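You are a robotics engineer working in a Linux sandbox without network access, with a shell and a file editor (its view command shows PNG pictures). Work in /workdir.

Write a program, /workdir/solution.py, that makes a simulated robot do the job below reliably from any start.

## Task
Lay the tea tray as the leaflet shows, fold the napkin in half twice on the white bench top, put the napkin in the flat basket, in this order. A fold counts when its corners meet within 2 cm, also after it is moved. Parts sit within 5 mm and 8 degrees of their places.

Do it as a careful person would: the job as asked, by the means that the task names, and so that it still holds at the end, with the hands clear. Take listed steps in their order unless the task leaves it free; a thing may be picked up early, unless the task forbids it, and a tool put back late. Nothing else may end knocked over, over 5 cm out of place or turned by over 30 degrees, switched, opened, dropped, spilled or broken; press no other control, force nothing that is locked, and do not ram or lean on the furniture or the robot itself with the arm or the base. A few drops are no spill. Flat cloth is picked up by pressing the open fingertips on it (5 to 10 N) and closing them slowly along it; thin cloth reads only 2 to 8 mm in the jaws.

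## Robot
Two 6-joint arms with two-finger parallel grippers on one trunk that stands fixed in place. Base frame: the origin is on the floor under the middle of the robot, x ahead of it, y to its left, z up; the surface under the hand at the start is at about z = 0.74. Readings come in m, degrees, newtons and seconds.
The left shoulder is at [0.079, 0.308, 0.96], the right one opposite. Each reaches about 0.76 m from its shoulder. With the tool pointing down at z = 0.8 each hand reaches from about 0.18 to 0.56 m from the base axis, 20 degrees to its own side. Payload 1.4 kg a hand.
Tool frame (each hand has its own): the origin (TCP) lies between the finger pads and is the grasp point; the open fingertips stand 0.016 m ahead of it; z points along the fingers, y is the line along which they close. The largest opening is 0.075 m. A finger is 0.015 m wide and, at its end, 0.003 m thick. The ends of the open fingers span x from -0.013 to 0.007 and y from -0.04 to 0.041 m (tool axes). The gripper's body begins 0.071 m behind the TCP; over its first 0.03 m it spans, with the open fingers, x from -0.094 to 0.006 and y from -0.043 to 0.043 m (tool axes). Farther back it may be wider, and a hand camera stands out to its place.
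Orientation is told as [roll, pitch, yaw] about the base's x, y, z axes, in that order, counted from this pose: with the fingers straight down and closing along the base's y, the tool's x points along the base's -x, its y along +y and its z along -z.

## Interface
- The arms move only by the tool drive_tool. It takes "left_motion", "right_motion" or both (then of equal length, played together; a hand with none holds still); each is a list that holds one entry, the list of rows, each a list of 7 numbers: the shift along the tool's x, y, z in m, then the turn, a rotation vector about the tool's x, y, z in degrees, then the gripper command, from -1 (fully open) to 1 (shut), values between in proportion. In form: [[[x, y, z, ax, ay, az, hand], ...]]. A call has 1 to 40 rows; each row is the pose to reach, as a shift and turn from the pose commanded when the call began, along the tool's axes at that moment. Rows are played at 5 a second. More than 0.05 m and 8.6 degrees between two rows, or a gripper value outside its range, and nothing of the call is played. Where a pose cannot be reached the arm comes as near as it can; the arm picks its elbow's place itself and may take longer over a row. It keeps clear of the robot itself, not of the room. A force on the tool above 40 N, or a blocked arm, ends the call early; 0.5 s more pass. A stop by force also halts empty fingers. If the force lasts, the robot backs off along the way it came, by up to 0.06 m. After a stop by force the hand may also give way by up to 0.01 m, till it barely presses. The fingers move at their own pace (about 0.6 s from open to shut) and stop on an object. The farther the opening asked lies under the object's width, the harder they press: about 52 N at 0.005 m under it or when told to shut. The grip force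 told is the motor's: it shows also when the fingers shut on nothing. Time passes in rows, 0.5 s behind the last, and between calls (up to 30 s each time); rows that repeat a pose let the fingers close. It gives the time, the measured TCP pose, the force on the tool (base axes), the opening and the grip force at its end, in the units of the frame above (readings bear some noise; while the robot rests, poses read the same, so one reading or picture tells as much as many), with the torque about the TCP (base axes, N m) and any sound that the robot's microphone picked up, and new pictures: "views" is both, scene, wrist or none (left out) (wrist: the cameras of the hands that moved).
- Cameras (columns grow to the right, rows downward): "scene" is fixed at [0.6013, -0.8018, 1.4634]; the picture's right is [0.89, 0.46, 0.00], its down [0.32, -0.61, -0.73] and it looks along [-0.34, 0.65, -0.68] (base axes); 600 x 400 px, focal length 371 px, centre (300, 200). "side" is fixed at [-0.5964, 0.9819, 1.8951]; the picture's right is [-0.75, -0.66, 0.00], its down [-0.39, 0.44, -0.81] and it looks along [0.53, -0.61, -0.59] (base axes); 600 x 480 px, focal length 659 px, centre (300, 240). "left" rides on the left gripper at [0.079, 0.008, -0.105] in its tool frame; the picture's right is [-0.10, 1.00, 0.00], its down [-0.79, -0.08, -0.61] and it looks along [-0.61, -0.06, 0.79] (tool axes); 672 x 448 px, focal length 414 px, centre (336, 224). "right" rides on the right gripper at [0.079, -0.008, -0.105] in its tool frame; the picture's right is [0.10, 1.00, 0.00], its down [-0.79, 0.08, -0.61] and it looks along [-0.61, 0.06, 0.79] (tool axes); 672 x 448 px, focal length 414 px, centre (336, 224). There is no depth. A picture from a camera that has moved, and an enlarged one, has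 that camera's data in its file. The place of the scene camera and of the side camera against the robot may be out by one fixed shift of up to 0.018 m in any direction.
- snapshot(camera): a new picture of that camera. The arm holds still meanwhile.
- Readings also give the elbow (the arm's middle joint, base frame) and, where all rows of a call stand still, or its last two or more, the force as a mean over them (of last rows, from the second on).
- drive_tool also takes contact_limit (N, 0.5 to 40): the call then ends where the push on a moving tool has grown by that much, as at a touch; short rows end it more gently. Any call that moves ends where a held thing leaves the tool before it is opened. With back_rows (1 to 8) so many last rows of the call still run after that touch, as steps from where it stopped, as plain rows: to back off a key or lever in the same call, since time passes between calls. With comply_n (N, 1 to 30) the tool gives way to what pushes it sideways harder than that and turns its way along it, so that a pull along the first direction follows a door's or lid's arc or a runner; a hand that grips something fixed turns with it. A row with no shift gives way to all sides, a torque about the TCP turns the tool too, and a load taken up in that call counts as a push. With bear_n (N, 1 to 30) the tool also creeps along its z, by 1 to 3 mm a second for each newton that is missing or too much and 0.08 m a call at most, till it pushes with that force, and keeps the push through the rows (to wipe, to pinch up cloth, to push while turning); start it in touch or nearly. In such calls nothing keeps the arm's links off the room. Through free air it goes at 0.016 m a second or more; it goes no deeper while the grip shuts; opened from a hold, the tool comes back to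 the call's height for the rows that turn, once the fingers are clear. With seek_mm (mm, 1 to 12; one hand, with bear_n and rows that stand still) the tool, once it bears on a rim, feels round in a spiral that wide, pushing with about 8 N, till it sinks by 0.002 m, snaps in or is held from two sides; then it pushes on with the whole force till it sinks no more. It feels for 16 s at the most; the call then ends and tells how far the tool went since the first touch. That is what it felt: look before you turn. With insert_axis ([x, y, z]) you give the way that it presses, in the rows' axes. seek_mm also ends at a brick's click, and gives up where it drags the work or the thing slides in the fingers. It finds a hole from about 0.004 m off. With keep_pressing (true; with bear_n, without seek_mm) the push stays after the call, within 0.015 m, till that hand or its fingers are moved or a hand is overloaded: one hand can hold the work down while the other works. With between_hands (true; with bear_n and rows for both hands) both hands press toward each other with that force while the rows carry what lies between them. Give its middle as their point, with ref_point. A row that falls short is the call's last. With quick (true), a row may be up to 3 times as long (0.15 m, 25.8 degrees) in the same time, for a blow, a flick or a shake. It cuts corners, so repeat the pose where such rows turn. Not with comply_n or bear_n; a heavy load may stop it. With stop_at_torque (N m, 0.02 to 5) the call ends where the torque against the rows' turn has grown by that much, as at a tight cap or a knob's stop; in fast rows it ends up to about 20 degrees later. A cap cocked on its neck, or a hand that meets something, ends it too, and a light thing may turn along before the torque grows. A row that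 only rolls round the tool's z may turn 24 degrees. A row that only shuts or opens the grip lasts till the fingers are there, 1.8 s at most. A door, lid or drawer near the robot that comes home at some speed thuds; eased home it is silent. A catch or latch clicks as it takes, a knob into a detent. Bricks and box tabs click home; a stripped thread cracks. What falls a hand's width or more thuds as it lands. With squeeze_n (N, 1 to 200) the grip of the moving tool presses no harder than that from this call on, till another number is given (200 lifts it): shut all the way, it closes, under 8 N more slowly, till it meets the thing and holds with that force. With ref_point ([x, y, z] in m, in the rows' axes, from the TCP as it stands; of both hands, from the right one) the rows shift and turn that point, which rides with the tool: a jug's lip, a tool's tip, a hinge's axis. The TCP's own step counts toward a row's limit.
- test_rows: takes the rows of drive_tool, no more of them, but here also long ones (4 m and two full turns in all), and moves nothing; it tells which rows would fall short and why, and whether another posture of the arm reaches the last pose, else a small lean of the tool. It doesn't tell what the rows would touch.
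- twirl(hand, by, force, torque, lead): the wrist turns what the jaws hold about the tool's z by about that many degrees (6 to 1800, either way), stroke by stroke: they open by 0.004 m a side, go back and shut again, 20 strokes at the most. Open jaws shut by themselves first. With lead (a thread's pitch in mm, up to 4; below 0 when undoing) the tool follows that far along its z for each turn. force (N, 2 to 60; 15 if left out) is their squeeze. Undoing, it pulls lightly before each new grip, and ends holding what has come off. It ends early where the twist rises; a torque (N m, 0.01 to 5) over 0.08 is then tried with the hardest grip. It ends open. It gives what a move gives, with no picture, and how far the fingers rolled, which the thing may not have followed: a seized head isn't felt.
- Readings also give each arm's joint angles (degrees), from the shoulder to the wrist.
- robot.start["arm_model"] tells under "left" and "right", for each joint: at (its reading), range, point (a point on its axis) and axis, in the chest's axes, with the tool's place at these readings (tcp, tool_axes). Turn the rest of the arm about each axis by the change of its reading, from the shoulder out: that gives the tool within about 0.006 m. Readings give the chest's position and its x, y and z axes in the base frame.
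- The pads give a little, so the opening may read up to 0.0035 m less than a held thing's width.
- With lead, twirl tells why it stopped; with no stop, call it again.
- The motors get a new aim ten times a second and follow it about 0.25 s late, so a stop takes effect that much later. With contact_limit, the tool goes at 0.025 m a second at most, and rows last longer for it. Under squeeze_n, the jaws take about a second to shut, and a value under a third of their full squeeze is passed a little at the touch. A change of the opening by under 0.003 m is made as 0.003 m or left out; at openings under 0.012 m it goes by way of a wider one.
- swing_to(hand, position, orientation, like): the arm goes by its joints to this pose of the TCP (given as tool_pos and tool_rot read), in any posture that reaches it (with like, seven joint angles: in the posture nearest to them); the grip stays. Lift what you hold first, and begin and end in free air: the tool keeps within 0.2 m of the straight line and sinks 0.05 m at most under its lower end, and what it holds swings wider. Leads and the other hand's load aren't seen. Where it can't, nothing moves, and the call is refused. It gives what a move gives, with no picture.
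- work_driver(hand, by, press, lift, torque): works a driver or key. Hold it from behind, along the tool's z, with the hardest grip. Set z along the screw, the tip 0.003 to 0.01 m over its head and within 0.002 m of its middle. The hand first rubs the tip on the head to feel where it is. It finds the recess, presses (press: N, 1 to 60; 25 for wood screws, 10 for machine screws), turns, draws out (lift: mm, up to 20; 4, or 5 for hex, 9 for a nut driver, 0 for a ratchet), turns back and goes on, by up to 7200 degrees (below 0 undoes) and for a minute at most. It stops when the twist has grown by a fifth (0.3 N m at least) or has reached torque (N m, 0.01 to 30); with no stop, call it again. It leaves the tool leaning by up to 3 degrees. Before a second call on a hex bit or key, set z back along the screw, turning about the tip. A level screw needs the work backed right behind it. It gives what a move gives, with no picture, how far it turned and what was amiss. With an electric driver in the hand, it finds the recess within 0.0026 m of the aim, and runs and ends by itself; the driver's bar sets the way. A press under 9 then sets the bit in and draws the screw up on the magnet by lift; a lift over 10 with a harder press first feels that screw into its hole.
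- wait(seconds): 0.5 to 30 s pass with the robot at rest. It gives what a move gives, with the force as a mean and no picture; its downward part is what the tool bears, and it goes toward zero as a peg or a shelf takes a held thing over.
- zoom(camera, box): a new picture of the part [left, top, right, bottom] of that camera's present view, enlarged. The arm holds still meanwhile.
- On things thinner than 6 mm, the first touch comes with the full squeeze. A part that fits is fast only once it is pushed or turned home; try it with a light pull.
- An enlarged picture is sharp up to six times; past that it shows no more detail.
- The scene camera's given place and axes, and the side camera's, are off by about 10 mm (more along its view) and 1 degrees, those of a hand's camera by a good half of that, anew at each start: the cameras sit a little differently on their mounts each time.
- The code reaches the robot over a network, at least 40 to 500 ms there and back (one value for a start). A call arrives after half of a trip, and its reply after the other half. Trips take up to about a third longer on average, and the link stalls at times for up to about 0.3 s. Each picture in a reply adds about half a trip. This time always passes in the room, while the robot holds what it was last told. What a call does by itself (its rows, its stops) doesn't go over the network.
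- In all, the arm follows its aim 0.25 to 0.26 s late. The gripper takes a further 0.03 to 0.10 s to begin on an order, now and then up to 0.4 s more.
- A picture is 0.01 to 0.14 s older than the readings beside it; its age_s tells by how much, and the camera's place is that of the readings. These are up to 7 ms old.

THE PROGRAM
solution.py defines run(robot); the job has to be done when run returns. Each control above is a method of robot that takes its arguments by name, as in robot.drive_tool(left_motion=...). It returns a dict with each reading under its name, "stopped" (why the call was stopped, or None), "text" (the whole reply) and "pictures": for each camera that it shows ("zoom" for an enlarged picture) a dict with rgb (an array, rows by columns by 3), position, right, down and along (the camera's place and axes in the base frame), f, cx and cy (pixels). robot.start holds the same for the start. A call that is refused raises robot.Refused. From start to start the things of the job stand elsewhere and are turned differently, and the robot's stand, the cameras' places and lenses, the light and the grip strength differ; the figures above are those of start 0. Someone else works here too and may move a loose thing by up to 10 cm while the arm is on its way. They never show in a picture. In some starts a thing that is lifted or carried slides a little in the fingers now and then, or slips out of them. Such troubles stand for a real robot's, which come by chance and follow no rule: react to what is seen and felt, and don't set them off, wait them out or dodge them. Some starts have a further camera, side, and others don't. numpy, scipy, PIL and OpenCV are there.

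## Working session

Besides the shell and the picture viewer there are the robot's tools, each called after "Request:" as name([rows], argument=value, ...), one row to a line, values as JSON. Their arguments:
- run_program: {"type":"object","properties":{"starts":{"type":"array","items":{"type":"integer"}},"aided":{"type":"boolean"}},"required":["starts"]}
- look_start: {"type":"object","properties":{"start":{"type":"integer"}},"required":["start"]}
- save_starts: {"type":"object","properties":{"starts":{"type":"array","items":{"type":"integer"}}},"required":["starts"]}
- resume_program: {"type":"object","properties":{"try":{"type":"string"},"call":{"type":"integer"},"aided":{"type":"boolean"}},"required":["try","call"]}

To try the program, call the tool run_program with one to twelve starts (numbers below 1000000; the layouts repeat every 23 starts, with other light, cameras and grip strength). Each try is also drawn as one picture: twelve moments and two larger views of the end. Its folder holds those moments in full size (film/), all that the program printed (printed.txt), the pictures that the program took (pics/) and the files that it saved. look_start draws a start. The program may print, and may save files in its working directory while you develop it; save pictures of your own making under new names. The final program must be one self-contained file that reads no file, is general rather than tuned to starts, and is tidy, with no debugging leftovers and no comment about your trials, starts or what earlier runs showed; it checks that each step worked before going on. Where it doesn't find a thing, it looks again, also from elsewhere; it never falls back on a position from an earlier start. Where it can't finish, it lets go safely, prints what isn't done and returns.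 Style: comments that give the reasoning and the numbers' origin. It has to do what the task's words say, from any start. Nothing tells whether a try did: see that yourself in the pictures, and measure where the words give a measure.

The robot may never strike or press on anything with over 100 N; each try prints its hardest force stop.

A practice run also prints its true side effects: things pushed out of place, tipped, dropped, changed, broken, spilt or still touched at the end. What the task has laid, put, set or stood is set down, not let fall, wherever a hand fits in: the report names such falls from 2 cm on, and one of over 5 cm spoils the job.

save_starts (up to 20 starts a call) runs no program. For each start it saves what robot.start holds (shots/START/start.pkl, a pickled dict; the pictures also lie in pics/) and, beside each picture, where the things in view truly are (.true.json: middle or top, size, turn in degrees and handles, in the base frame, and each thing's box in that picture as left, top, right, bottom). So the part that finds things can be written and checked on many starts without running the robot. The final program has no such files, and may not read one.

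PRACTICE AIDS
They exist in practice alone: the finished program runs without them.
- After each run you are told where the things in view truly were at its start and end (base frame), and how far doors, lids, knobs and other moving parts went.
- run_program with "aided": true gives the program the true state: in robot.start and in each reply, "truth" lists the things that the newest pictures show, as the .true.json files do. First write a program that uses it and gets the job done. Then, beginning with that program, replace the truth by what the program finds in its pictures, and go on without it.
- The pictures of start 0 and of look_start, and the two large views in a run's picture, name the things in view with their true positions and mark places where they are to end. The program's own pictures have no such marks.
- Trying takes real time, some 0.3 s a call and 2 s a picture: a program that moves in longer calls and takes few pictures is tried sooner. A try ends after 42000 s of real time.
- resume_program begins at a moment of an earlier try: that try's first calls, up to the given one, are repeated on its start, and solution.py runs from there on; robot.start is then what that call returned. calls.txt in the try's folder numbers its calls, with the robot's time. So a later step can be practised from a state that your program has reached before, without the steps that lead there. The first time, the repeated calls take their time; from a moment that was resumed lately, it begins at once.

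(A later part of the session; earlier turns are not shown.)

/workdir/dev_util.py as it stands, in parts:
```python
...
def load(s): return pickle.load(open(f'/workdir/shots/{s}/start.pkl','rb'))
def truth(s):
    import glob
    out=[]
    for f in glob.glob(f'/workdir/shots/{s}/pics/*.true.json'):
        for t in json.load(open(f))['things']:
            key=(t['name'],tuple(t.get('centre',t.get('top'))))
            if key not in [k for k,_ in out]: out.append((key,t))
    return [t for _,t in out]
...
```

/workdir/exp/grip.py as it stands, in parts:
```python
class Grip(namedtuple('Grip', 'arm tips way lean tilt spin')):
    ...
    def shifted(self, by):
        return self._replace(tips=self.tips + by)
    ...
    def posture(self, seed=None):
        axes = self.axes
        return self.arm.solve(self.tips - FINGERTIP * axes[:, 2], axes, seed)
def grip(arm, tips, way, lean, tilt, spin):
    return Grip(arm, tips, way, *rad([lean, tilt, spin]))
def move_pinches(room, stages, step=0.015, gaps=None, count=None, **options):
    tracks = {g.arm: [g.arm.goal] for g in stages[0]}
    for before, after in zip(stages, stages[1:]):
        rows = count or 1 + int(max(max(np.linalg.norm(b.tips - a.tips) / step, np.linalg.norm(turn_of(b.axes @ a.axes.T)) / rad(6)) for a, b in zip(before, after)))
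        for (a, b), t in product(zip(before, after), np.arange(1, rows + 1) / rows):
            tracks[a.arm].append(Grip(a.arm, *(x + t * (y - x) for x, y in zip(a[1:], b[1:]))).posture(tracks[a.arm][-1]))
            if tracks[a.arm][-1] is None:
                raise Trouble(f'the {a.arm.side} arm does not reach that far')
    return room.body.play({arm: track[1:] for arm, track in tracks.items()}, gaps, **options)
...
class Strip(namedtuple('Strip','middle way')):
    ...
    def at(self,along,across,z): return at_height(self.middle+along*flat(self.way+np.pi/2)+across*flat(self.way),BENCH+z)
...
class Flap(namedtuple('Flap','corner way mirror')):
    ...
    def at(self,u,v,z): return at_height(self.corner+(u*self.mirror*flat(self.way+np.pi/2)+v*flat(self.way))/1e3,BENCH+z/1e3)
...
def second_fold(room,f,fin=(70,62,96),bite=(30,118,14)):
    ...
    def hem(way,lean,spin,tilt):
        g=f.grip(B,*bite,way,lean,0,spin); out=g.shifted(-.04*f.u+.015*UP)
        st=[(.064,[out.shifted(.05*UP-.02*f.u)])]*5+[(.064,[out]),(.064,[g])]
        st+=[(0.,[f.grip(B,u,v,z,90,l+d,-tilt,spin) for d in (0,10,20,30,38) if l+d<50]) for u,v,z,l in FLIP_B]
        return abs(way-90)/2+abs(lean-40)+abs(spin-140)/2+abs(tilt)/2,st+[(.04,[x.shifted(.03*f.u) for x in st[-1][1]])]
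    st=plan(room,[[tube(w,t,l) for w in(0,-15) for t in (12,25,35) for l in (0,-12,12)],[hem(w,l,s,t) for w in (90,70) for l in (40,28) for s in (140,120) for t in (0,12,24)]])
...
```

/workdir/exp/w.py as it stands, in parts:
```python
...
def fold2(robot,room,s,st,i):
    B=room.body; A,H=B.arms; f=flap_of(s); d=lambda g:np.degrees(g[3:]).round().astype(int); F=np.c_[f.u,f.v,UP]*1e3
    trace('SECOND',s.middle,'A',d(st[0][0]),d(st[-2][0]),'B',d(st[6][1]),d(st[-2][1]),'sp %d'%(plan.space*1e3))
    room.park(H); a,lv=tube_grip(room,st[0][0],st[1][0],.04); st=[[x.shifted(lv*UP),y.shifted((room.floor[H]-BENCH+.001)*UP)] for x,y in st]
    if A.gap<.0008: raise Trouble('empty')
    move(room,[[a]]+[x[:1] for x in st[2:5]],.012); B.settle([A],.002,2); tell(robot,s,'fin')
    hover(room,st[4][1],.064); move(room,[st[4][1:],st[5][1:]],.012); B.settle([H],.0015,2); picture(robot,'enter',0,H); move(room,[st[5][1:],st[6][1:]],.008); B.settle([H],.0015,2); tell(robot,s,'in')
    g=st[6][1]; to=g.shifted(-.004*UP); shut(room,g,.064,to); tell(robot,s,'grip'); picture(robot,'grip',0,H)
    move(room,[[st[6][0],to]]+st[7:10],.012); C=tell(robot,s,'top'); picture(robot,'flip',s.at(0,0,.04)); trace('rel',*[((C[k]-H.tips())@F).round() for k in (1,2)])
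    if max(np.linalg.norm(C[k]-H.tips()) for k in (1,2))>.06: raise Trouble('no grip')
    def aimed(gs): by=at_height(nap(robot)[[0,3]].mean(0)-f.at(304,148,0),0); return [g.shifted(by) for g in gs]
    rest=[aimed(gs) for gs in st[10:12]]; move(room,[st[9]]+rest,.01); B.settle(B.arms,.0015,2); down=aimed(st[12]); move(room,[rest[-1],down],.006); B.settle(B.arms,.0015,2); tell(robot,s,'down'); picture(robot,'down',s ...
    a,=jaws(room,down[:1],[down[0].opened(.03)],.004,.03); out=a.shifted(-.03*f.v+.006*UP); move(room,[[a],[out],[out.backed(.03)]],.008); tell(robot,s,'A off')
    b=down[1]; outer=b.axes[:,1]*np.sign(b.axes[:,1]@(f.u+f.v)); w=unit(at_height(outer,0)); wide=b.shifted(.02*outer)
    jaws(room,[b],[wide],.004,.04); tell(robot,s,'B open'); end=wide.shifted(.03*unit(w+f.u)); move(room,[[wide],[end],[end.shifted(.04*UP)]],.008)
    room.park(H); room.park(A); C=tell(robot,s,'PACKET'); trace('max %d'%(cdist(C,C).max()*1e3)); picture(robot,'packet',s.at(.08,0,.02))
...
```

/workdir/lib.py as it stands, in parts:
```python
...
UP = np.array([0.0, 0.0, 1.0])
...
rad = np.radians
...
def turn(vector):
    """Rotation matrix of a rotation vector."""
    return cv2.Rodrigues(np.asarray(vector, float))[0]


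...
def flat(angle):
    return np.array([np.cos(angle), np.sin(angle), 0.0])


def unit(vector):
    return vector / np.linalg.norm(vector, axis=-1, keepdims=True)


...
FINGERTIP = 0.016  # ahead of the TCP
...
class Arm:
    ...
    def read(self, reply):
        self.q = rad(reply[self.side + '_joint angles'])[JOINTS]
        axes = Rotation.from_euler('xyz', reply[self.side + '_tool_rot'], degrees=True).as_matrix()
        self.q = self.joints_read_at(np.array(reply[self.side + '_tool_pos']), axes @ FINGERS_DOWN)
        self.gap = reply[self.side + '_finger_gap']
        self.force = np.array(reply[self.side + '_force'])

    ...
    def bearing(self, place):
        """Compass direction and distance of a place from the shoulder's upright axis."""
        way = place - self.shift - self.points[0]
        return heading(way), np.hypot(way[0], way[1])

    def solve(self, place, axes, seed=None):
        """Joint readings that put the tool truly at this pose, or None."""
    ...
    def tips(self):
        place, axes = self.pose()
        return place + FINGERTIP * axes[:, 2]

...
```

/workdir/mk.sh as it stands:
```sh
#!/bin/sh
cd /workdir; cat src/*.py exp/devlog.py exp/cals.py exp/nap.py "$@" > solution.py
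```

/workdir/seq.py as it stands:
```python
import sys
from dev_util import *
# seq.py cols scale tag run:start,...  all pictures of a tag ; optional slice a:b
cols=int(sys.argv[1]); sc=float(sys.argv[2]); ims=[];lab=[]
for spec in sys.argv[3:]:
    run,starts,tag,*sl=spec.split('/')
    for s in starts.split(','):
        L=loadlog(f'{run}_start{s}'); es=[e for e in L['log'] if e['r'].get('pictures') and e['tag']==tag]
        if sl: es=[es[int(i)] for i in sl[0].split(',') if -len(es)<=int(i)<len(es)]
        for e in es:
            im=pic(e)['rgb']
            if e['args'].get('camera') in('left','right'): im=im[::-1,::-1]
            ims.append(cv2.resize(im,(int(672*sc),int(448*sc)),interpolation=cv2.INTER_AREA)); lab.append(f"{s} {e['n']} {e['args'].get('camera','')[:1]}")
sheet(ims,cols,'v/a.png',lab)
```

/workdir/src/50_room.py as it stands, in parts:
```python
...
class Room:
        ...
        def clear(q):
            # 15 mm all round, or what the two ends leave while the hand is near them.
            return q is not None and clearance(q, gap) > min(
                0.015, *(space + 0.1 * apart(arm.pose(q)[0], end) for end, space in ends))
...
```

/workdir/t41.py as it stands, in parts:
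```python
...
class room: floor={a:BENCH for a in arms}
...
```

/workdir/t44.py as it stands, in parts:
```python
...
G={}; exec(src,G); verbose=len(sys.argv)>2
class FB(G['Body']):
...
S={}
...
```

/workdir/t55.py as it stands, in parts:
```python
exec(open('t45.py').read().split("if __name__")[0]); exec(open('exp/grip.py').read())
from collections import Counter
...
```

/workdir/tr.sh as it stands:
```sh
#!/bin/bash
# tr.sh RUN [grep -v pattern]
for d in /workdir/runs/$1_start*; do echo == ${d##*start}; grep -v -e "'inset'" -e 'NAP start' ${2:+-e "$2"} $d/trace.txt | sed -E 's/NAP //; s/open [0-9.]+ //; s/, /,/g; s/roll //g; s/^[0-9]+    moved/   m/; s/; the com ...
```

```bash
cd /workdir && cat > dry.py <<'E'
# dry run with a crude cloth stand-in: dry.py 100,101 [v]
exec(open('t44.py').read().split("S={}")[0]); S={}
def trace(*a):
    if a[0]=='FIRST': S['s']=G['Strip'](a[1],a[2])
    if a[0]=='draw': S['f']=1
    if a[0]=='grip': S['g']=1
    if a[0]=='down': S['p']=1
    if verbose or a[0] in('FIRST','SECOND','CARRY','GAVE UP') or 'Traceback' in str(a[0]): print(*[np.round(x,2) if isinstance(x,(float,np.ndarray)) else x for x in a],end=' | ')
G['Body']=FB; G['shot']=lambda *a:None; G['picture']=lambda *a:None; G['save_room']=lambda r,room: print(' rows',room.body.n,'apart',round(room.body.worst,3),'%.0fs'%(time.time()-t0))
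nap0=G['nap']; init=FB.__init__
def keep(s,r): init(s,r); S['B']=s
FB.__init__=keep
def fake_nap(robot,label=''):
    C=nap0(robot,'').copy()
    if 'f' in S:
        s=S['s']; C=np.array([s.at(.152*k,.075,0) for k in (1,-1,-1,1)])
        if 'g' in S: C[1:3]=S['B'].right.tips()+.019*flat(s.way)+.02*UP
        if 'p' in S: C[1:3]=C[0]
    return C
G['nap']=fake_nap
for n in (sys.argv[1].split(',')):
    class R: start=dict(load(int(n)%23),truth=truth(int(n)%23)); Refused=Exception; wait=lambda **k:dict(R.start,pictures={})
    G['trace']=trace; S.clear(); G['os'].getcwd=lambda:'start'+n; print(n,end=' '); t0=time.time(); G['run'](R); sys.stdout.flush()
E
(timeout 280 python3 dry.py 100,101,102,103,104,108 > /tmp/a.txt 2>&1 &  timeout 280 python3 dry.py 111,11,19,20,18,112 > /tmp/b.txt 2>&1; wait); cat /tmp/a.txt /tmp/b.txt | cut -c1-330
```

```text
100 FIRST [0.42 0.   0.74] -0.14 | SECOND [0.42 0.   0.74] A [ 20 -35  90] [ 45  12 -90] B [ 40   0 120] [ 30   0 120] sp 29 | GAVE UP the left arm does not reach that far ['run2204', 'run2266', 'fold22235', 'move1951', 'move_pinches2090'] |  rows 369 apart 0.017 5s
101 FIRST [ 0.45 -0.15  0.74] -0.14 | SECOND [ 0.44 -0.15  0.74] A [ 20 -35  90] [ 45 -12 -90] B [ 40   0 140] [ 10   0 140] sp 43 | GAVE UP the right arm does not reach that far ['run2204', 'run2266', 'fold22237', 'jaws2180', 'move_pinches2090'] |  rows 381 apart 0.034 4s
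102 FIRST [0.43 0.   0.74] -0.14 | SECOND [0.43 0.   0.74] A [ 20 -25  90] [ 45   0 -90] B [ 40   0 140] [ 30   0 140] sp 26 | GAVE UP the right arm does not reach that far ['run2204', 'run2266', 'fold22237', 'jaws2180', 'move_pinches2090'] |  rows 380 apart 0.019 4s
103 FIRST [ 0.43 -0.01  0.74] -0.14 | SECOND [ 0.43 -0.01  0.74] A [ 20 -12  90] [ 45   0 -90] B [ 40   0 120] [ 30   0 120] sp 18 | GAVE UP the right arm does not reach that far ['run2204', 'run2266', 'fold22237', 'move1951', 'move_pinches2090'] |  rows 387 apart 0.018 4s
104 FIRST [ 0.43 -0.07  0.74] -0.42 | SECOND [ 0.43 -0.07  0.74] A [ 20 -25  90] [ 45   0 -90] B [ 28   0 140] [ 10   0 140] sp 20 | GAVE UP the right arm does not reach that far ['run2204', 'run2266', 'fold22237', 'jaws2180', 'move_pinches2090'] |  rows 380 apart 0.016 4s
108 FIRST [ 0.43 -0.06  0.74] -0.14 | SECOND [ 0.43 -0.06  0.74] A [ 20 -35  90] [ 45 -12 -90] B [ 28   0 120] [ 20   0 120] sp 25 | GAVE UP the right arm does not reach that far ['run2204', 'run2266', 'fold22237', 'jaws2180', 'move_pinches2090'] |  rows 378 apart 0.017 4s
111 FIRST [ 0.45 -0.04  0.74] -0.14 | SECOND [ 0.44 -0.04  0.74] A [ 20 -25  90] [ 45   0 -90] B [ 28   0 140] [ 30   0 140] sp 19 | GAVE UP the right arm does not reach that far ['run2204', 'run2266', 'fold22237', 'move1951', 'move_pinches2090'] |  rows 384 apart 0.014 4s
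11 FIRST [ 0.43 -0.01  0.74] -0.14 | SECOND [ 0.43 -0.01  0.74] A [ 20 -25  90] [ 45   0 -90] B [ 40   0 120] [ 30   0 120] sp 28 | GAVE UP the right arm does not reach that far ['run2204', 'run2266', 'fold22237', 'move1951', 'move_pinches2090'] |  rows 387 apart 0.018 4s
19 FIRST [ 0.45 -0.04  0.74] -0.14 | SECOND [ 0.44 -0.04  0.74] A [ 20 -25  90] [ 45   0 -90] B [ 28   0 140] [ 30   0 140] sp 22 | GAVE UP the right arm does not reach that far ['run2204', 'run2266', 'fold22237', 'move1951', 'move_pinches2090'] |  rows 383 apart 0.019 5s
20 FIRST [ 0.49 -0.06  0.74] -0.14 | SECOND [ 0.49 -0.06  0.74] A [ 20 -25  90] [ 45   0 -90] B [ 28   0 140] [ 20 -12 140] sp 16 | GAVE UP the right arm does not reach that far ['run2204', 'run2266', 'fold22237', 'jaws2180', 'move_pinches2090'] |  rows 380 apart 0.005 20s
18 GAVE UP no plan ['run2204', 'run2261'] |  rows 0 apart 1 14s
112 GAVE UP no plan ['run2204', 'run2261'] |  rows 0 apart 1 45s
```

```bash
cd /workdir && python3 - <<'E'
s=open('exp/grip.py').read()
s=s.replace("""def grip(arm,""","""    def reached(self, seed=None):
        \"\"\"leans outward as far as reach demands\"\"\"
        across = flat(self.arm.bearing(self.tips)[0] - np.pi / 2)
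        for lean in rad(np.arange(0, 25, 2)):
            axes = turn(lean * across) @ self.axes
            q = self.arm.solve(self.tips - FINGERTIP * axes[:, 2], axes, seed)
            if q is not None and q[2] > rad(33): return q
        return self.posture(seed)
def grip(arm,""")
s=s.replace("zip(a[1:], b[1:]))).posture(tracks[a.arm][-1]))","zip(a[1:], b[1:]))).reached(tracks[a.arm][-1]))")
s=s.replace("st+[(.04,[x.shifted(.03*f.u) for x in st[-1][1]])]","st+[(.04,[x.shifted(.02*f.u+.015*f.v) for x in st[-1][1]])]")
open('exp/grip.py','w').write(s)
s=open('exp/w.py').read()
s=s.replace("end=wide.shifted(.03*unit(w+f.u))","end=wide.shifted(.025*unit(w+f.u))")
open('exp/w.py','w').write(s)
E
./mk.sh exp/fold.py exp/grip.py exp/tools.py exp/w.py
(timeout 280 python3 dry.py 100,101,102,103,104,108 > /tmp/a.txt 2>&1 &  timeout 280 python3 dry.py 111,11,19,20 > /tmp/b.txt 2>&1; wait); cat /tmp/a.txt /tmp/b.txt | sed 's/.*sp [0-9]* |//' | cut -c1-330
```

```text
  rows 594 apart 0.017 7s
  rows 589 apart 0.012 6s
  rows 595 apart 0.008 6s
  rows 592 apart 0.018 7s
  rows 593 apart 0.016 6s
  rows 591 apart 0.017 6s
  rows 588 apart 0.014 6s
  rows 592 apart 0.018 7s
  rows 588 apart 0.019 6s
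  rows 602 apart 0.005 22s
```

Request:
run_program(starts=[100,101,102,103,104,108,111,11,19,20], aided=true)

```text
start 100: the program ran to its end; ended at 172 s after 86 calls; force stops 0; side effects: none; picture: runs/033_start100/film.png
truly, at the start (base frame, m): tea tray middle [0.321, 0.421, 0.748], turned -77.0 degrees; clay teapot middle [0.54, 0.249, 0.773], turned 10.0 degrees; tea tin middle [0.62, 0.45, 0.774], turned -54.0 degrees; small cup middle [0.296, 0.226, 0.768], turned -7.0 degrees; small cup middle [0.508, -0.215, 0.768], turned -23.0 degrees; small cup middle [0.513, -0.429, 0.768], turned -31.0 degrees; tea strainer middle [0.602, -0.327, 0.758], turned 117.0 degrees; teapot lid middle [0.499, -0.301, 0.753], turned -85.0 degrees; napkin middle [0.384, -0.001, 0.74], its own corners [[0.229, 0.158, 0.742], [0.226, -0.145, 0.741], [0.53, -0.153, 0.741], [0.532, 0.149, 0.741]], 100% lying open; white bench top top [0.528, 0.0, 0.74], turned -90.0 degrees; napkin basket top [0.299, -0.322, 0.744], turned -93.0 degrees; flat basket middle [0.299, -0.322, 0.754], turned -93.0 degrees
truly, at the end (base frame, m): tea tray middle [0.321, 0.421, 0.748], turned -77.0 degrees; clay teapot middle [0.54, 0.249, 0.773], turned 10.0 degrees; tea tin middle [0.62, 0.45, 0.774], turned -54.0 degrees; small cup middle [0.296, 0.226, 0.768], turned -7.0 degrees; small cup middle [0.508, -0.215, 0.768], turned -23.0 degrees; small cup middle [0.513, -0.429, 0.768], turned -31.0 degrees; tea strainer middle [0.602, -0.327, 0.758], turned 117.0 degrees; teapot lid middle [0.499, -0.301, 0.753], turned -85.0 degrees; napkin middle [0.303, -0.302, 0.752], its own corners [[0.366, -0.247, 0.745], [0.388, -0.263, 0.746], [0.356, -0.199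, 0.756], [0.391, -0.262, 0.745]], 32% lying open; white bench top top [0.528, 0.0, 0.74], turned -90.0 degrees; napkin basket top [0.299, -0.322, 0.744], turned -93.0 degrees; flat basket middle [0.299, -0.322, 0.754], turned -93.0 degrees

start 101: the program ran to its end; ended at 105 s after 57 calls; force stops 0; side effects: tea napkin is still touched; picture: runs/033_start101/film.png
truly, at the start (base frame, m): tea tray middle [0.347, 0.134, 0.748], turned -180.0 degrees; clay teapot middle [0.567, 0.177, 0.773], turned 82.0 degrees; tea tin middle [0.476, 0.33, 0.774], turned -168.0 degrees; small cup middle [0.585, 0.003, 0.768], turned -136.0 degrees; small cup middle [0.543, -0.553, 0.768], turned 179.0 degrees; small cup middle [0.573, -0.633, 0.768], turned -79.0 degrees; tea strainer middle [0.587, -0.145, 0.758], turned 49.0 degrees; teapot lid middle [0.605, -0.311, 0.753], turned -73.0 degrees; napkin middle [0.384, -0.151, 0.74], its own corners [[0.229, 0.008, 0.742], [0.226, -0.295, 0.741], [0.53, -0.303, 0.741], [0.532, -0.001, 0.741]], 100% lying open; white bench top top [0.528, -0.15, 0.74], turned -90.0 degrees; napkin basket top [0.306, -0.435, 0.744], turned -92.0 degrees; flat basket middle [0.306, -0.435, 0.754], turned -92.0 degrees
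truly, at the end (base frame, m): tea tray middle [0.347, 0.134, 0.748], turned -180.0 degrees; clay teapot middle [0.567, 0.177, 0.773], turned 82.0 degrees; tea tin middle [0.476, 0.33, 0.774], turned -168.0 degrees; small cup middle [0.585, 0.003, 0.768], turned -136.0 degrees; small cup middle [0.543, -0.553, 0.768], turned 179.0 degrees; small cup middle [0.573, -0.633, 0.768], turned -79.0 degrees; tea strainer middle [0.587, -0.145, 0.759], turned 49.0 degrees; teapot lid middle [0.605, -0.311, 0.753], turned -73.0 degrees; napkin middle [0.468, -0.034, 0.753], its own corners [[0.543, 0.013, 0.741], [0.533, -0.035, 0.784], [0.535, -0.039, 0.793], [0.55, 0.01, 0.741]], 23% lying open; white bench top top [0.528, -0.15, 0.74], turned -90.0 degrees; napkin basket top [0.306, -0.435, 0.744], turned -92.0 degrees; leaflet middle [0.77, -0.099, 0.873], turned -89.0 degrees; flat basket middle [0.306, -0.435, 0.754], turned -92.0 degrees

start 102: the program ran to its end; ended at 163 s after 81 calls; force stops 0; side effects: none; picture: runs/033_start102/film.png
truly, at the start (base frame, m): tea tray middle [0.298, 0.346, 0.748], turned -91.0 degrees; clay teapot middle [0.528, 0.232, 0.773], turned -14.0 degrees; tea tin middle [0.709, 0.344, 0.774], turned 104.0 degrees; small cup middle [0.481, 0.455, 0.768], turned 46.0 degrees; small cup middle [0.549, -0.198, 0.768], turned 107.0 degrees; small cup middle [0.663, -0.268, 0.768], turned 169.0 degrees; tea strainer middle [0.456, -0.194, 0.758], turned 5.0 degrees; teapot lid middle [0.569, -0.456, 0.753], turned -9.0 degrees; napkin middle [0.384, -0.001, 0.74], its own corners [[0.229, 0.158, 0.742], [0.226, -0.145, 0.741], [0.53, -0.153, 0.741], [0.532, 0.149, 0.741]], 100% lying open; white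 bench top top [0.528, 0.0, 0.74], turned -90.0 degrees; napkin basket top [0.29, -0.309, 0.744], turned -86.0 degrees; flat basket middle [0.29, -0.309, 0.754], turned -86.0 degrees
truly, at the end (base frame, m): tea tray middle [0.325, 0.436, 0.748], turned -91.0 degrees; clay teapot middle [0.528, 0.232, 0.773], turned -14.0 degrees; tea tin middle [0.709, 0.344, 0.774], turned 104.0 degrees; small cup middle [0.481, 0.455, 0.768], turned 46.0 degrees; small cup middle [0.553, -0.198, 0.768], turned 106.0 degrees; small cup middle [0.663, -0.268, 0.768], turned 169.0 degrees; tea strainer middle [0.463, -0.19, 0.759], turned 16.0 degrees; teapot lid middle [0.569, -0.456, 0.753], turned -9.0 degrees; napkin middle [0.278, -0.294, 0.75], its own corners [[0.344, -0.224, 0.745], [0.349, -0.238, 0.749], [0.341, -0.212, 0.763], [0.352, -0.23, 0.745]], 28% lying open; white bench top top [0.528, 0.0, 0.74], turned -90.0 degrees; napkin basket top [0.29, -0.309, 0.744], turned -86.0 degrees; flat basket middle [0.29, -0.309, 0.754], turned -86.0 degrees

start 103: the program ran to its end; ended at 169 s after 82 calls; force stops 0; side effects: none; picture: runs/033_start103/film.png
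truly, at the start (base frame, m): tea tray middle [0.373, 0.486, 0.748], turned 86.0 degrees; clay teapot middle [0.55, 0.246, 0.773], turned -9.0 degrees; tea tin middle [0.592, 0.383, 0.774], turned -148.0 degrees; small cup middle [0.625, 0.484, 0.768], turned -12.0 degrees; small cup middle [0.697, -0.273, 0.768], turned 96.0 degrees; small cup middle [0.554, -0.358, 0.768], turned 58.0 degrees; tea strainer middle [0.546, -0.449, 0.758], turned 82.0 degrees; teapot lid middle [0.456, -0.282, 0.753], turned -28.0 degrees; napkin middle [0.384, -0.001, 0.74], its own corners [[0.229, 0.158, 0.742], [0.226, -0.145, 0.741], [0.53, -0.153, 0.741], [0.532, 0.149, 0.741]], 100% lying open; white bench top top [0.528, 0.0, 0.74], turned -90.0 degrees; napkin basket top [0.283, -0.289, 0.744], turned -91.0 degrees; flat basket middle [0.283, -0.289, 0.754], turned -91.0 degrees
truly, at the end (base frame, m): tea tray middle [0.373, 0.486, 0.748], turned 86.0 degrees; clay teapot middle [0.55, 0.246, 0.773], turned -9.0 degrees; tea tin middle [0.592, 0.383, 0.774], turned -148.0 degrees; small cup middle [0.625, 0.484, 0.768], turned -12.0 degrees; small cup middle [0.697, -0.273, 0.768], turned 96.0 degrees; small cup middle [0.554, -0.358, 0.768], turned 58.0 degrees; tea strainer middle [0.546, -0.449, 0.758], turned 82.0 degrees; teapot lid middle [0.456, -0.282, 0.753], turned -28.0 degrees; napkin middle [0.292, -0.282, 0.75], its own corners [[0.352, -0.208, 0.745], [0.367, -0.236, 0.751], [0.339, -0.192, 0.779], [0.356, -0.207, 0.746]], 28% lying open; white bench top top [0.528, 0.0, 0.74], turned -90.0 degrees; napkin basket top [0.283, -0.289, 0.744], turned -91.0 degrees; flat basket middle [0.283, -0.289, 0.754], turned -91.0 degrees

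start 104: the program ran to its end; ended at 158 s after 81 calls; force stops 0; side effects: none; picture: runs/033_start104/film.png
truly, at the start (base frame, m): tea tray middle [0.365, 0.238, 0.748], turned -81.0 degrees; clay teapot middle [0.57, 0.172, 0.773], turned 180.0 degrees; tea tin middle [0.597, 0.432, 0.774], turned -125.0 degrees; small cup middle [0.55, 0.331, 0.768], turned -114.0 degrees; small cup middle [0.576, -0.349, 0.768], turned -113.0 degrees; small cup middle [0.656, -0.444, 0.768], turned 93.0 degrees; tea strainer middle [0.517, -0.475, 0.758], turned -150.0 degrees; teapot lid middle [0.565, -0.259, 0.753], turned 2.0 degrees; napkin middle [0.369, -0.112, 0.74], its own corners [[0.206, 0.038, 0.742], [0.219, -0.264, 0.741], [0.523, -0.256, 0.741], [0.509, 0.046, 0.741]], 100% lying open; white bench top top [0.528, -0.1, 0.74], turned -90.0 degrees; napkin basket top [0.294, -0.393, 0.744], turned -85.0 degrees; flat basket middle [0.294, -0.393, 0.754], turned -85.0 degrees
truly, at the end (base frame, m): tea tray middle [0.365, 0.238, 0.748], turned -81.0 degrees; clay teapot middle [0.57, 0.172, 0.773], turned 180.0 degrees; tea tin middle [0.597, 0.432, 0.774], turned -125.0 degrees; small cup middle [0.55, 0.331, 0.768], turned -114.0 degrees; small cup middle [0.576, -0.349, 0.768], turned -113.0 degrees; small cup middle [0.656, -0.444, 0.768], turned 93.0 degrees; tea strainer middle [0.517, -0.475, 0.758], turned -150.0 degrees; teapot lid middle [0.565, -0.259, 0.753], turned 2.0 degrees; napkin middle [0.494, 0.023, 0.747], its own corners [[0.591, 0.041, 0.741], [0.584, 0.021, 0.752], [0.592, 0.016, 0.751], [0.585, 0.041, 0.742]], 27% lying open; white bench top top [0.528, -0.1, 0.74], turned -90.0 degrees; napkin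 basket top [0.294, -0.393, 0.744], turned -85.0 degrees; flat basket middle [0.294, -0.393, 0.754], turned -85.0 degrees

start 108: the program ran to its end; ended at 164 s after 86 calls; force stops 0; side effects: none; picture: runs/033_start108/film.png
truly, at the start (base frame, m): tea tray middle [0.301, 0.243, 0.748], turned -93.0 degrees; clay teapot middle [0.504, 0.232, 0.773], turned -14.0 degrees; tea tin middle [0.486, 0.484, 0.774], turned 78.0 degrees; small cup middle [0.471, 0.403, 0.768], turned 0.0 degrees; small cup middle [0.513, -0.262, 0.768], turned -95.0 degrees; small cup middle [0.579, -0.177, 0.768], turned 157.0 degrees; tea strainer middle [0.474, -0.385, 0.758], turned -111.0 degrees; teapot lid middle [0.582, -0.354, 0.753], turned 156.0 degrees; napkin middle [0.384, -0.051, 0.74], its own corners [[0.229, 0.108, 0.742], [0.226, -0.195, 0.741], [0.53, -0.203, 0.741], [0.532, 0.099, 0.741]], 100% lying open; white bench top top [0.528, -0.05, 0.74], turned -90.0 degrees; napkin basket top [0.287, -0.361, 0.744], turned -91.0 degrees; flat basket middle [0.287, -0.361, 0.754], turned -91.0 degrees
truly, at the end (base frame, m): tea tray middle [0.301, 0.243, 0.748], turned -93.0 degrees; clay teapot middle [0.578, 0.253, 0.773], turned -14.0 degrees; tea tin middle [0.486, 0.484, 0.774], turned 78.0 degrees; small cup middle [0.471, 0.403, 0.768], turned 0.0 degrees; small cup middle [0.539, -0.265, 0.768], turned -31.0 degrees; small cup middle [0.579, -0.177, 0.768], turned 157.0 degrees; tea strainer middle [0.474, -0.385, 0.758], turned -111.0 degrees; teapot lid middle [0.582, -0.354, 0.753], turned 156.0 degrees; napkin middle [0.278, -0.346, 0.749], its own corners [[0.363, -0.293, 0.745], [0.361, -0.301, 0.75], [0.354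, -0.268, 0.759], [0.357, -0.295, 0.746]], 28% lying open; white bench top top [0.528, -0.05, 0.74], turned -90.0 degrees; napkin basket top [0.287, -0.361, 0.744], turned -91.0 degrees; flat basket middle [0.287, -0.361, 0.754], turned -91.0 degrees

start 111: the program ran to its end; ended at 71 s after 34 calls; force stops 0; side effects: tea napkin is still touched; picture: runs/033_start111/film.png
truly, at the start (base frame, m): tea tray middle [0.363, 0.283, 0.748], turned -90.0 degrees; clay teapot middle [0.565, 0.188, 0.773], turned 3.0 degrees; tea tin middle [0.764, 0.268, 0.774], turned -118.0 degrees; small cup middle [0.487, 0.484, 0.768], turned 100.0 degrees; small cup middle [0.535, -0.304, 0.768], turned -117.0 degrees; small cup middle [0.53, -0.396, 0.768], turned -152.0 degrees; tea strainer middle [0.714, -0.318, 0.758], turned -98.0 degrees; teapot lid middle [0.741, -0.41, 0.753], turned -84.0 degrees; napkin middle [0.45, -0.064, 0.74], its own corners [[0.304, 0.103, 0.742], [0.284, -0.198, 0.741], [0.587, -0.225, 0.741], [0.607, 0.077, 0.741]], 100% lying open; white bench top top [0.578, -0.05, 0.74], turned -90.0 degrees; napkin basket top [0.342, -0.336, 0.744], turned -84.0 degrees; flat basket middle [0.342, -0.336, 0.754], turned -84.0 degrees
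truly, at the end (base frame, m): tea tray middle [0.363, 0.283, 0.748], turned -90.0 degrees; clay teapot middle [0.565, 0.188, 0.773], turned 3.0 degrees; tea tin middle [0.764, 0.268, 0.774], turned -118.0 degrees; small cup middle [0.487, 0.484, 0.768], turned 100.0 degrees; small cup middle [0.535, -0.304, 0.768], turned -117.0 degrees; small cup middle [0.53, -0.396, 0.768], turned -152.0 degrees; tea strainer middle [0.714, -0.318, 0.758], turned -98.0 degrees; teapot lid middle [0.741, -0.41, 0.753], turned -84.0 degrees; napkin middle [0.45, -0.042, 0.742], its own corners [[0.543, 0.102, 0.741], [0.499, -0.197, 0.741], [0.502, -0.2, 0.742], [0.538, 0.1, 0.742]], 53% lying open; white bench top top [0.578, -0.05, 0.74], turned -90.0 degrees; napkin basket top [0.342, -0.336, 0.744], turned -84.0 degrees; flat basket middle [0.342, -0.336, 0.754], turned -84.0 degrees; leaflet middle [0.762, -0.048, 0.873], turned -92.0 degrees

start 11: the program ran to its end; ended at 175 s after 86 calls; force stops 0; side effects: none; picture: runs/033_start11/film.png
truly, at the start (base frame, m): tea tray middle [0.373, 0.486, 0.748], turned 86.0 degrees; clay teapot middle [0.55, 0.246, 0.773], turned -9.0 degrees; tea tin middle [0.592, 0.383, 0.774], turned -148.0 degrees; small cup middle [0.625, 0.484, 0.768], turned -12.0 degrees; small cup middle [0.697, -0.273, 0.768], turned 96.0 degrees; small cup middle [0.554, -0.358, 0.768], turned 58.0 degrees; tea strainer middle [0.546, -0.449, 0.758], turned 82.0 degrees; teapot lid middle [0.456, -0.282, 0.753], turned -28.0 degrees; napkin middle [0.384, -0.001, 0.74], its own corners [[0.229, 0.158, 0.742], [0.226, -0.145, 0.741], [0.53, -0.153, 0.741], [0.532, 0.149, 0.741]], 100% lying open; white bench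 top top [0.528, 0.0, 0.74], turned -90.0 degrees; napkin basket top [0.283, -0.289, 0.744], turned -91.0 degrees; flat basket middle [0.283, -0.289, 0.754], turned -91.0 degrees
truly, at the end (base frame, m): tea tray middle [0.373, 0.486, 0.748], turned 86.0 degrees; clay teapot middle [0.55, 0.246, 0.773], turned -9.0 degrees; tea tin middle [0.592, 0.383, 0.774], turned -148.0 degrees; small cup middle [0.625, 0.484, 0.768], turned -12.0 degrees; small cup middle [0.697, -0.273, 0.768], turned 96.0 degrees; small cup middle [0.554, -0.358, 0.768], turned 58.0 degrees; tea strainer middle [0.546, -0.449, 0.758], turned 82.0 degrees; teapot lid middle [0.456, -0.282, 0.753], turned -28.0 degrees; napkin middle [0.287, -0.284, 0.749], its own corners [[0.353, -0.216, 0.745], [0.349, -0.238, 0.761], [0.354, -0.197, 0.749], [0.356, -0.223, 0.745]], 30% lying open; white bench top top [0.528, 0.0, 0.74], turned -90.0 degrees; napkin basket top [0.283, -0.289, 0.744], turned -91.0 degrees; flat basket middle [0.283, -0.289, 0.754], turned -91.0 degrees

start 19: the program ran to its end; ended at 30 s after 15 calls; force stops 0; side effects: tea napkin is still touched; picture: runs/033_start19/film.png
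truly, at the start (base frame, m): tea tray middle [0.363, 0.283, 0.748], turned -90.0 degrees; clay teapot middle [0.565, 0.188, 0.773], turned 3.0 degrees; tea tin middle [0.764, 0.268, 0.774], turned -118.0 degrees; small cup middle [0.487, 0.484, 0.768], turned 100.0 degrees; small cup middle [0.535, -0.304, 0.768], turned -117.0 degrees; small cup middle [0.53, -0.396, 0.768], turned -152.0 degrees; tea strainer middle [0.714, -0.318, 0.758], turned -98.0 degrees; teapot lid middle [0.741, -0.41, 0.753], turned -84.0 degrees; napkin middle [0.45, -0.064, 0.74], its own corners [[0.304, 0.103, 0.742], [0.284, -0.198, 0.741], [0.587, -0.225, 0.741], [0.607, 0.077, 0.741]], 100% lying open; white bench top top [0.578, -0.05, 0.74], turned -90.0 degrees; napkin basket top [0.342, -0.336, 0.744], turned -84.0 degrees; flat basket middle [0.342, -0.336, 0.754], turned -84.0 degrees
truly, at the end (base frame, m): tea tray middle [0.363, 0.283, 0.748], turned -90.0 degrees; clay teapot middle [0.565, 0.188, 0.773], turned 3.0 degrees; tea tin middle [0.764, 0.268, 0.774], turned -118.0 degrees; small cup middle [0.487, 0.484, 0.768], turned 100.0 degrees; small cup middle [0.535, -0.304, 0.768], turned -117.0 degrees; small cup middle [0.53, -0.396, 0.768], turned -152.0 degrees; tea strainer middle [0.714, -0.318, 0.758], turned -98.0 degrees; teapot lid middle [0.741, -0.41, 0.753], turned -84.0 degrees; napkin middle [0.457, -0.059, 0.742], its own corners [[0.332, 0.104, 0.742], [0.303, -0.198, 0.741], [0.602, -0.203, 0.741], [0.575, 0.094, 0.741]], 94% lying open; white bench top top [0.578, -0.05, 0.74], turned -90.0 degrees; napkin basket top [0.342, -0.336, 0.744], turned -84.0 degrees; flat basket middle [0.342, -0.336, 0.754], turned -84.0 degrees; leaflet middle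 [0.762, -0.048, 0.873], turned -92.0 degrees

start 20: the program ran to its end; ended at 101 s after 48 calls; force stops 0; side effects: tt cup2 is still touched; tea napkin is still touched; picture: runs/033_start20/film.png
truly, at the start (base frame, m): tea tray middle [0.319, 0.146, 0.748], turned -95.0 degrees; clay teapot middle [0.534, 0.163, 0.773], turned 176.0 degrees; tea tin middle [0.436, 0.324, 0.774], turned -13.0 degrees; small cup middle [0.615, 0.332, 0.768], turned -129.0 degrees; small cup middle [0.578, -0.316, 0.768], turned 22.0 degrees; small cup middle [0.478, -0.533, 0.768], turned 161.0 degrees; tea strainer middle [0.479, -0.415, 0.758], turned -75.0 degrees; teapot lid middle [0.579, -0.586, 0.753], turned -72.0 degrees; napkin middle [0.457, -0.143, 0.74], its own corners [[0.295, 0.008, 0.742], [0.306, -0.293, 0.741], [0.608, -0.289, 0.741], [0.599, 0.012, 0.741]], 100% lying open; white bench top top [0.528, -0.15, 0.74], turned -90.0 degrees; napkin basket top [0.32, -0.442, 0.744], turned -91.0 degrees; flat basket middle [0.32, -0.442, 0.754], turned -91.0 degrees
truly, at the end (base frame, m): tea tray middle [0.317, 0.147, 0.748], turned -95.0 degrees; clay teapot middle [0.534, 0.163, 0.773], turned 176.0 degrees; tea tin middle [0.436, 0.324, 0.774], turned -13.0 degrees; small cup middle [0.615, 0.332, 0.768], turned -129.0 degrees; small cup middle [0.592, -0.154, 0.893], turned 63.0 degrees; small cup middle [0.478, -0.533, 0.768], turned 161.0 degrees; tea strainer middle [0.479, -0.415, 0.758], turned -75.0 degrees; teapot lid middle [0.579, -0.586, 0.753], turned -72.0 degrees; napkin middle [0.476, -0.01, 0.758], its own corners [[0.589, 0.076, 0.741], [0.524, -0.056, 0.743], [0.532, -0.031, 0.743], [0.588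, 0.069, 0.741]], 36% lying open; white bench top top [0.528, -0.15, 0.74], turned -90.0 degrees; napkin basket top [0.32, -0.442, 0.744], turned -91.0 degrees; leaflet middle [0.739, -0.093, 0.873], turned -89.0 degrees; flat basket middle [0.32, -0.442, 0.754], turned -91.0 degrees
```

```bash
cd /workdir; ./tr.sh 033 'press\|shut l\| up \|touch\|FIRST' | sed 's/ 7[0-9]\.[0-9]//g' | cut -c1-140
```

```text
== 100
15 draw [29,22,16,28]
21 F1 bR[7,150,1] tR[-5,146,1] bL[310,133,1] tL[296,163,1] 40.0 40.0
21 SECOND [0.382,0.005,0.74] A [20,-25,90] [45,12,-90] B [28,0,140] [20,0,140] sp 22
37 fin bR[1,126,7] tR[-10,122,21] bL[303,135,1] tL[285,163,1] 1.8
43 in bR[1,126,7] tR[-10,123,22] bL[303,135,1] tL[285,163,1] 1.8 63.9
46 grip bR[4,131,10] tR[-4,133,26] bL[284,143,1] tL[266,169,1] 1.8 2.2
48 top bR[147,139,96] tR[147,138,115] bL[291,140,1] tL[277,168,1] 1.8 2.2
49 rel [-23.,16.,8.] [-23.,15.,27.]
55 down bR[242,144,16] tR[244,139,37] bL[302,134,0] tL[290,162,1] 1.8 2.2
58 A off bR[238,161,17] tR[240,156,37] bL[299,153,1] tL[283,180,1] 30.1 2.2
59 B open bR[270,172,33] tR[309,164,14] bL[298,152,1] tL[283,179,1] 30.1 39.8
62 PACKET bR[289,169,30] tR[310,166,7] bL[298,152,1] tL[283,179,1]
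62 max 34
77 LIFT 1.6 [24,-21,0] [16,8,2] [19,-24,10] max 33 [175.,444.,1.]
79 rim [26,-17,0] [16,15,4] [23,-23,9] max 38 [65.,197.,1.]
81 laid [25,-14,0] [-11,48,11] [23,-16,1] max 72 [63.,74.,5.]
85 BASKET [25,-14,0] [-12,48,11] [23,-15,1] max 72 [63.,74.,5.]
== 101
15 draw [27,19,21,25]
21 F1 bR[5,146,1] tR[-3,150,2] bL[309,143,1] tL[298,153,1] 40.3 40.0
21 moved plan
21 SECOND [0.438,-0.14,0.74] A [20,-35,90] [45,-12,-90] B [40,0,140] [0,-12,140] sp 17
36 fin bR[7,117,6] tR[-2,122,8] bL[309,146,1] tL[297,156,1] 1.8
43 in bR[7,116,6] tR[-2,122,8] bL[309,146,1] tL[297,156,1] 1.8 63.9
46 grip bR[15,130,16] tR[5,136,19] bL[286,156,1] tL[283,162,1] 1.8 2.1
48 top bR[147,132,107] tR[142,136,116] bL[287,156,1] tL[284,162,1] 1.8 2.1
49 rel [-21.,10.,29.] [-26.,14.,38.]
55 down bR[255,142,40] tR[252,144,49] bL[306,150,1] tL[305,156,1] 1.8 2.3
57 GAVE UP the left arm does not reach that far ['run2212','run2274','fold22243','move1951','move_pinches2098']
== 102
15 draw [29,20,21,23]
21 F1 bR[2,140,1] tR[-1,156,1] bL[305,144,1] tL[302,152,1] 40.5 40.2
21 SECOND [0.427,0.008,0.74] A [20,-25,90] [45,0,-90] B [40,0,140] [30,0,140] sp 26
33 fin bR[3,125,7] tR[-1,135,10] bL[304,145,1] tL[300,153,1] 1.8
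40 in bR[3,125,7] tR[-1,134,10] bL[304,145,1] tL[300,153,1] 1.8 63.9
43 grip bR[19,151,35] tR[13,155,33] bL[306,144,1] tL[302,152,1] 1.8 2.1
45 top bR[148,134,95] tR[144,139,94] bL[303,148,1] tL[298,154,1] 1.8 2.1
46 rel [-20.,19.,7.] [-24.,24.,6.]
52 down bR[261,142,15] tR[258,148,13] bL[332,147,1] tL[327,155,1] 1.8 2.1
55 A off bR[257,170,18] tR[254,176,17] bL[324,182,1] tL[319,189,1] 30.0 2.1
56 B open bR[317,183,3] tR[357,181,3] bL[324,182,1] tL[318,190,1] 30.0 40.2
59 PACKET bR[317,183,6] tR[357,182,6] bL[324,182,1] tL[318,190,1]
59 max 39
72 LIFT 1.5 [6,-7,0] [5,32,0] [0,-15,3] max 47 [302.,447.,1.]
74 rim [8,-7,0] [2,32,0] [2,-16,3] max 48 [83.,192.,1.]
76 laid [8,-6,0] [-3,12,23] [4,-14,4] max 33 [65.,77.,5.]
80 BASKET [8,-7,0] [-2,12,18] [4,-14,4] max 30 [65.,77.,5.]
== 103
14 draw [29,23,18,27]
20 F1 bR[3,144,1] tR[-1,152,2] bL[306,143,1] tL[301,153,1] 40.2 40.2
20 SECOND [0.428,-0.009,0.74] A [20,-12,90] [45,0,-90] B [40,0,120] [30,0,120] sp 18
36 fin bR[2,131,7] tR[-1,140,12] bL[305,143,1] tL[299,153,1] 2.0
43 in bR[2,131,8] tR[-1,140,12] bL[305,143,1] tL[299,153,1] 2.0 64.0
46 grip bR[9,137,17] tR[4,144,19] bL[294,150,1] tL[292,157,1] 2.0 2.0
48 top bR[157,142,106] tR[155,148,109] bL[295,151,1] tL[293,158,1] 2.0 2.0
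49 rel [-16.,20.,24.] [-19.,25.,27.]
55 down bR[250,153,31] tR[248,153,36] bL[319,150,1] tL[317,158,1] 2.0 2.0
58 A off bR[251,161,32] tR[249,164,36] bL[320,154,1] tL[318,162,1] 30.0 2.0
59 B open bR[315,163,4] tR[349,155,1] bL[320,154,1] tL[318,162,1] 30.0 40.2
62 PACKET bR[315,163,4] tR[349,155,1] bL[320,154,1] tL[318,162,1]
62 max 34
73 LIFT 11.7 [7,-2,0] [-1,28,0] [9,-18,5] max 47 [241.,436.,1.]
75 rim [8,-2,0] [0,28,0] [10,-27,2] max 55 [76.,183.,1.]
77 laid [4,1,1] [-13,17,34] [15,-29,5] max 61 [68.,82.,5.]
81 BASKET [4,1,1] [-13,16,34] [15,-28,6] max 59 [68.,82.,5.]
== 104
15 draw [24,23,16,27]
21 F1 bR[2,145,1] tR[1,151,2] bL[304,151,1] tL[302,145,2] 40.1 40.3
21 SECOND [0.429,-0.069,0.74] A [20,-25,90] [45,0,-90] B [28,0,140] [10,0,140] sp 20
32 fin bR[1,117,2] tR[0,125,3] bL[302,152,1] tL[300,147,2] 1.8
38 in bR[2,116,2] tR[0,125,3] bL[302,152,1] tL[300,147,2] 1.8 64.1
41 grip bR[10,130,8] tR[5,135,10] bL[297,155,1] tL[295,150,2] 1.8 2.2
43 top bR[152,135,91] tR[149,140,95] bL[293,156,1] tL[290,151,2] 1.8 2.2
44 rel [-18.,15.,3.] [-21.,20.,7.]
50 down bR[250,143,15] tR[246,148,18] bL[313,153,1] tL[310,147,2] 1.6 2.2
53 A off bR[252,166,16] tR[247,170,19] bL[312,181,1] tL[310,174,2] 30.1 2.0
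54 B open bR[287,180,13] tR[287,189,12] bL[313,181,1] tL[310,174,2] 30.1 40.3
57 PACKET bR[294,182,12] tR[292,191,11] bL[315,181,1] tL[313,175,2]
57 max 27
72 LIFT 0.0 [-6,1,1] [-2,-25,10] [-9,-19,11] max 27 [340.,400.,1.]
74 rim [-6,1,1] [-2,-25,10] [-9,-19,11] max 27 [340.,400.,1.]
76 laid [-6,1,1] [-2,-25,10] [-9,-19,11] max 27 [340.,400.,1.]
80 BASKET [-6,1,1] [-2,-25,10] [-9,-19,11] max 27 [340.,400.,1.]
== 108
15 draw [24,25,26,19]
21 F1 bR[3,144,1] tR[-1,152,2] bL[304,150,1] tL[302,146,2] 39.9 40.3
21 SECOND [0.432,-0.054,0.74] A [20,-35,90] [45,-12,-90] B [28,0,120] [30,0,120] sp 25
36 fin bR[5,116,1] tR[4,124,5] bL[305,150,1] tL[303,146,2] 1.8
44 in bR[9,114,1] tR[7,121,2] bL[305,150,1] tL[303,146,2] 1.8 64.0
47 grip bR[24,132,15] tR[18,136,18] bL[305,150,1] tL[303,146,2] 1.8 1.8
49 top bR[163,140,93] tR[159,146,97] bL[297,154,1] tL[293,149,2] 1.8 1.8
50 rel [-8.,13.,-0.] [-12.,18.,4.]
55 down bR[265,142,13] tR[260,147,16] bL[299,154,1] tL[294,147,1] 1.8 1.8
58 A off bR[265,142,14] tR[260,147,16] bL[299,154,1] tL[295,147,2] 29.8 1.8
59 B open bR[291,148,17] tR[319,148,19] bL[299,154,1] tL[295,147,2] 29.8 40.0
62 PACKET bR[294,149,11] tR[321,146,18] bL[300,153,1] tL[296,146,2]
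62 max 29
77 LIFT 1.6 [-7,-4,1] [-5,22,16] [-3,-11,9] max 33 [238.,436.,1.]
79 rim [-7,-3,1] [-5,30,0] [-5,-11,4] max 41 [87.,168.,1.]
81 laid [-6,-2,1] [-9,25,14] [-3,-9,5] max 35 [83.,64.,5.]
85 BASKET [-6,-2,1] [-9,25,14] [-2,-8,5] max 34 [83.,64.,5.]
== 11
15 draw [26,24,25,20]
21 F1 bR[2,144,1] tR[-1,152,2] bL[304,147,1] tL[302,149,1] 40.3 39.9
21 SECOND [0.431,-0.009,0.74] A [20,-25,90] [45,0,-90] B [40,0,120] [30,0,120] sp 28
37 fin bR[2,122,7] tR[0,132,12] bL[303,148,1] tL[300,150,1] 1.8
43 in bR[2,122,7] tR[0,132,12] bL[303,148,1] tL[300,150,1] 1.8 64.0
44 halt stopped in row 7 (right hand):
47 grip bR[31,116,11] tR[5,138,24] bL[298,151,1] tL[292,155,1] 1.8 2.1
49 top bR[168,122,93] tR[154,142,117] bL[297,152,1] tL[291,156,1] 1.8 2.1
50 rel [-4.,1.,6.] [-18.,21.,30.]
56 down bR[272,134,15] tR[252,152,33] bL[322,151,1] tL[315,156,1] 1.8 2.1
59 A off bR[274,138,16] tR[254,155,33] bL[323,153,1] tL[316,157,1] 29.7 2.1
60 B open bR[309,155,17] tR[352,160,8] bL[329,154,1] tL[322,157,1] 29.7 40.3
63 PACKET bR[309,155,17] tR[352,160,8] bL[329,154,1] tL[322,157,1]
63 max 44
77 LIFT 2.1 [4,-5,0] [5,23,0] [-3,-18,16] max 44 [236.,437.,1.]
79 rim [4,-7,0] [2,20,0] [-3,-24,16] max 47 [65.,205.,1.]
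81 laid [3,-8,0] [1,18,5] [-4,-24,16] max 43 [68.,76.,5.]
85 BASKET [3,-7,0] [1,19,4] [-4,-22,16] max 43 [68.,75.,5.]
== 111
16 draw [27,22,21,24]
22 F1 bR[2,146,1] tR[0,150,2] bL[304,150,1] tL[302,146,2] 40.3 40.1
22 SECOND [0.446,-0.039,0.74] A [20,-25,90] [45,0,-90] B [28,0,140] [30,0,140] sp 19
34 GAVE UP empty ['run2212','run2274','fold22235']
== 19
15 stopped stopped in row 4 (right hand): the held thing left the tool
15 GAVE UP stopped ['run2212','run2270','centre_fold2225','pinch_up1989','nip1987','ease_off1980','move1951']
== 20
15 draw [26,20,19,24]
21 F1 bR[4,145,1] tR[-2,151,2] bL[306,147,1] tL[300,149,1] 40.3 40.0
21 SECOND [0.489,-0.052,0.74] A [20,-25,90] [45,0,-90] B [28,0,140] [20,-12,140] sp 16
35 fin bR[3,124,7] tR[-2,131,13] bL[304,148,1] tL[297,150,1] 1.8
42 in bR[3,124,7] tR[-2,131,13] bL[304,148,1] tL[297,150,1] 1.8 64.2
45 grip bR[4,125,7] tR[-2,132,11] bL[304,148,1] tL[297,150,1] 1.8 34.3
47 top bR[152,108,3] tR[178,113,3] bL[291,157,1] tL[284,157,1] 1.8 34.3
48 rel [-20.,-16.,-81.] [6.,-11.,-81.]
48 GAVE UP no grip ['run2212','run2274','fold22240']
```

```bash
cd /workdir && python3 seq.py 4 0.6 033/102,103,104,108/flip 033/102,103,104,108/down 033/102,103,104,108/packet
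```

```text
(no output)
```

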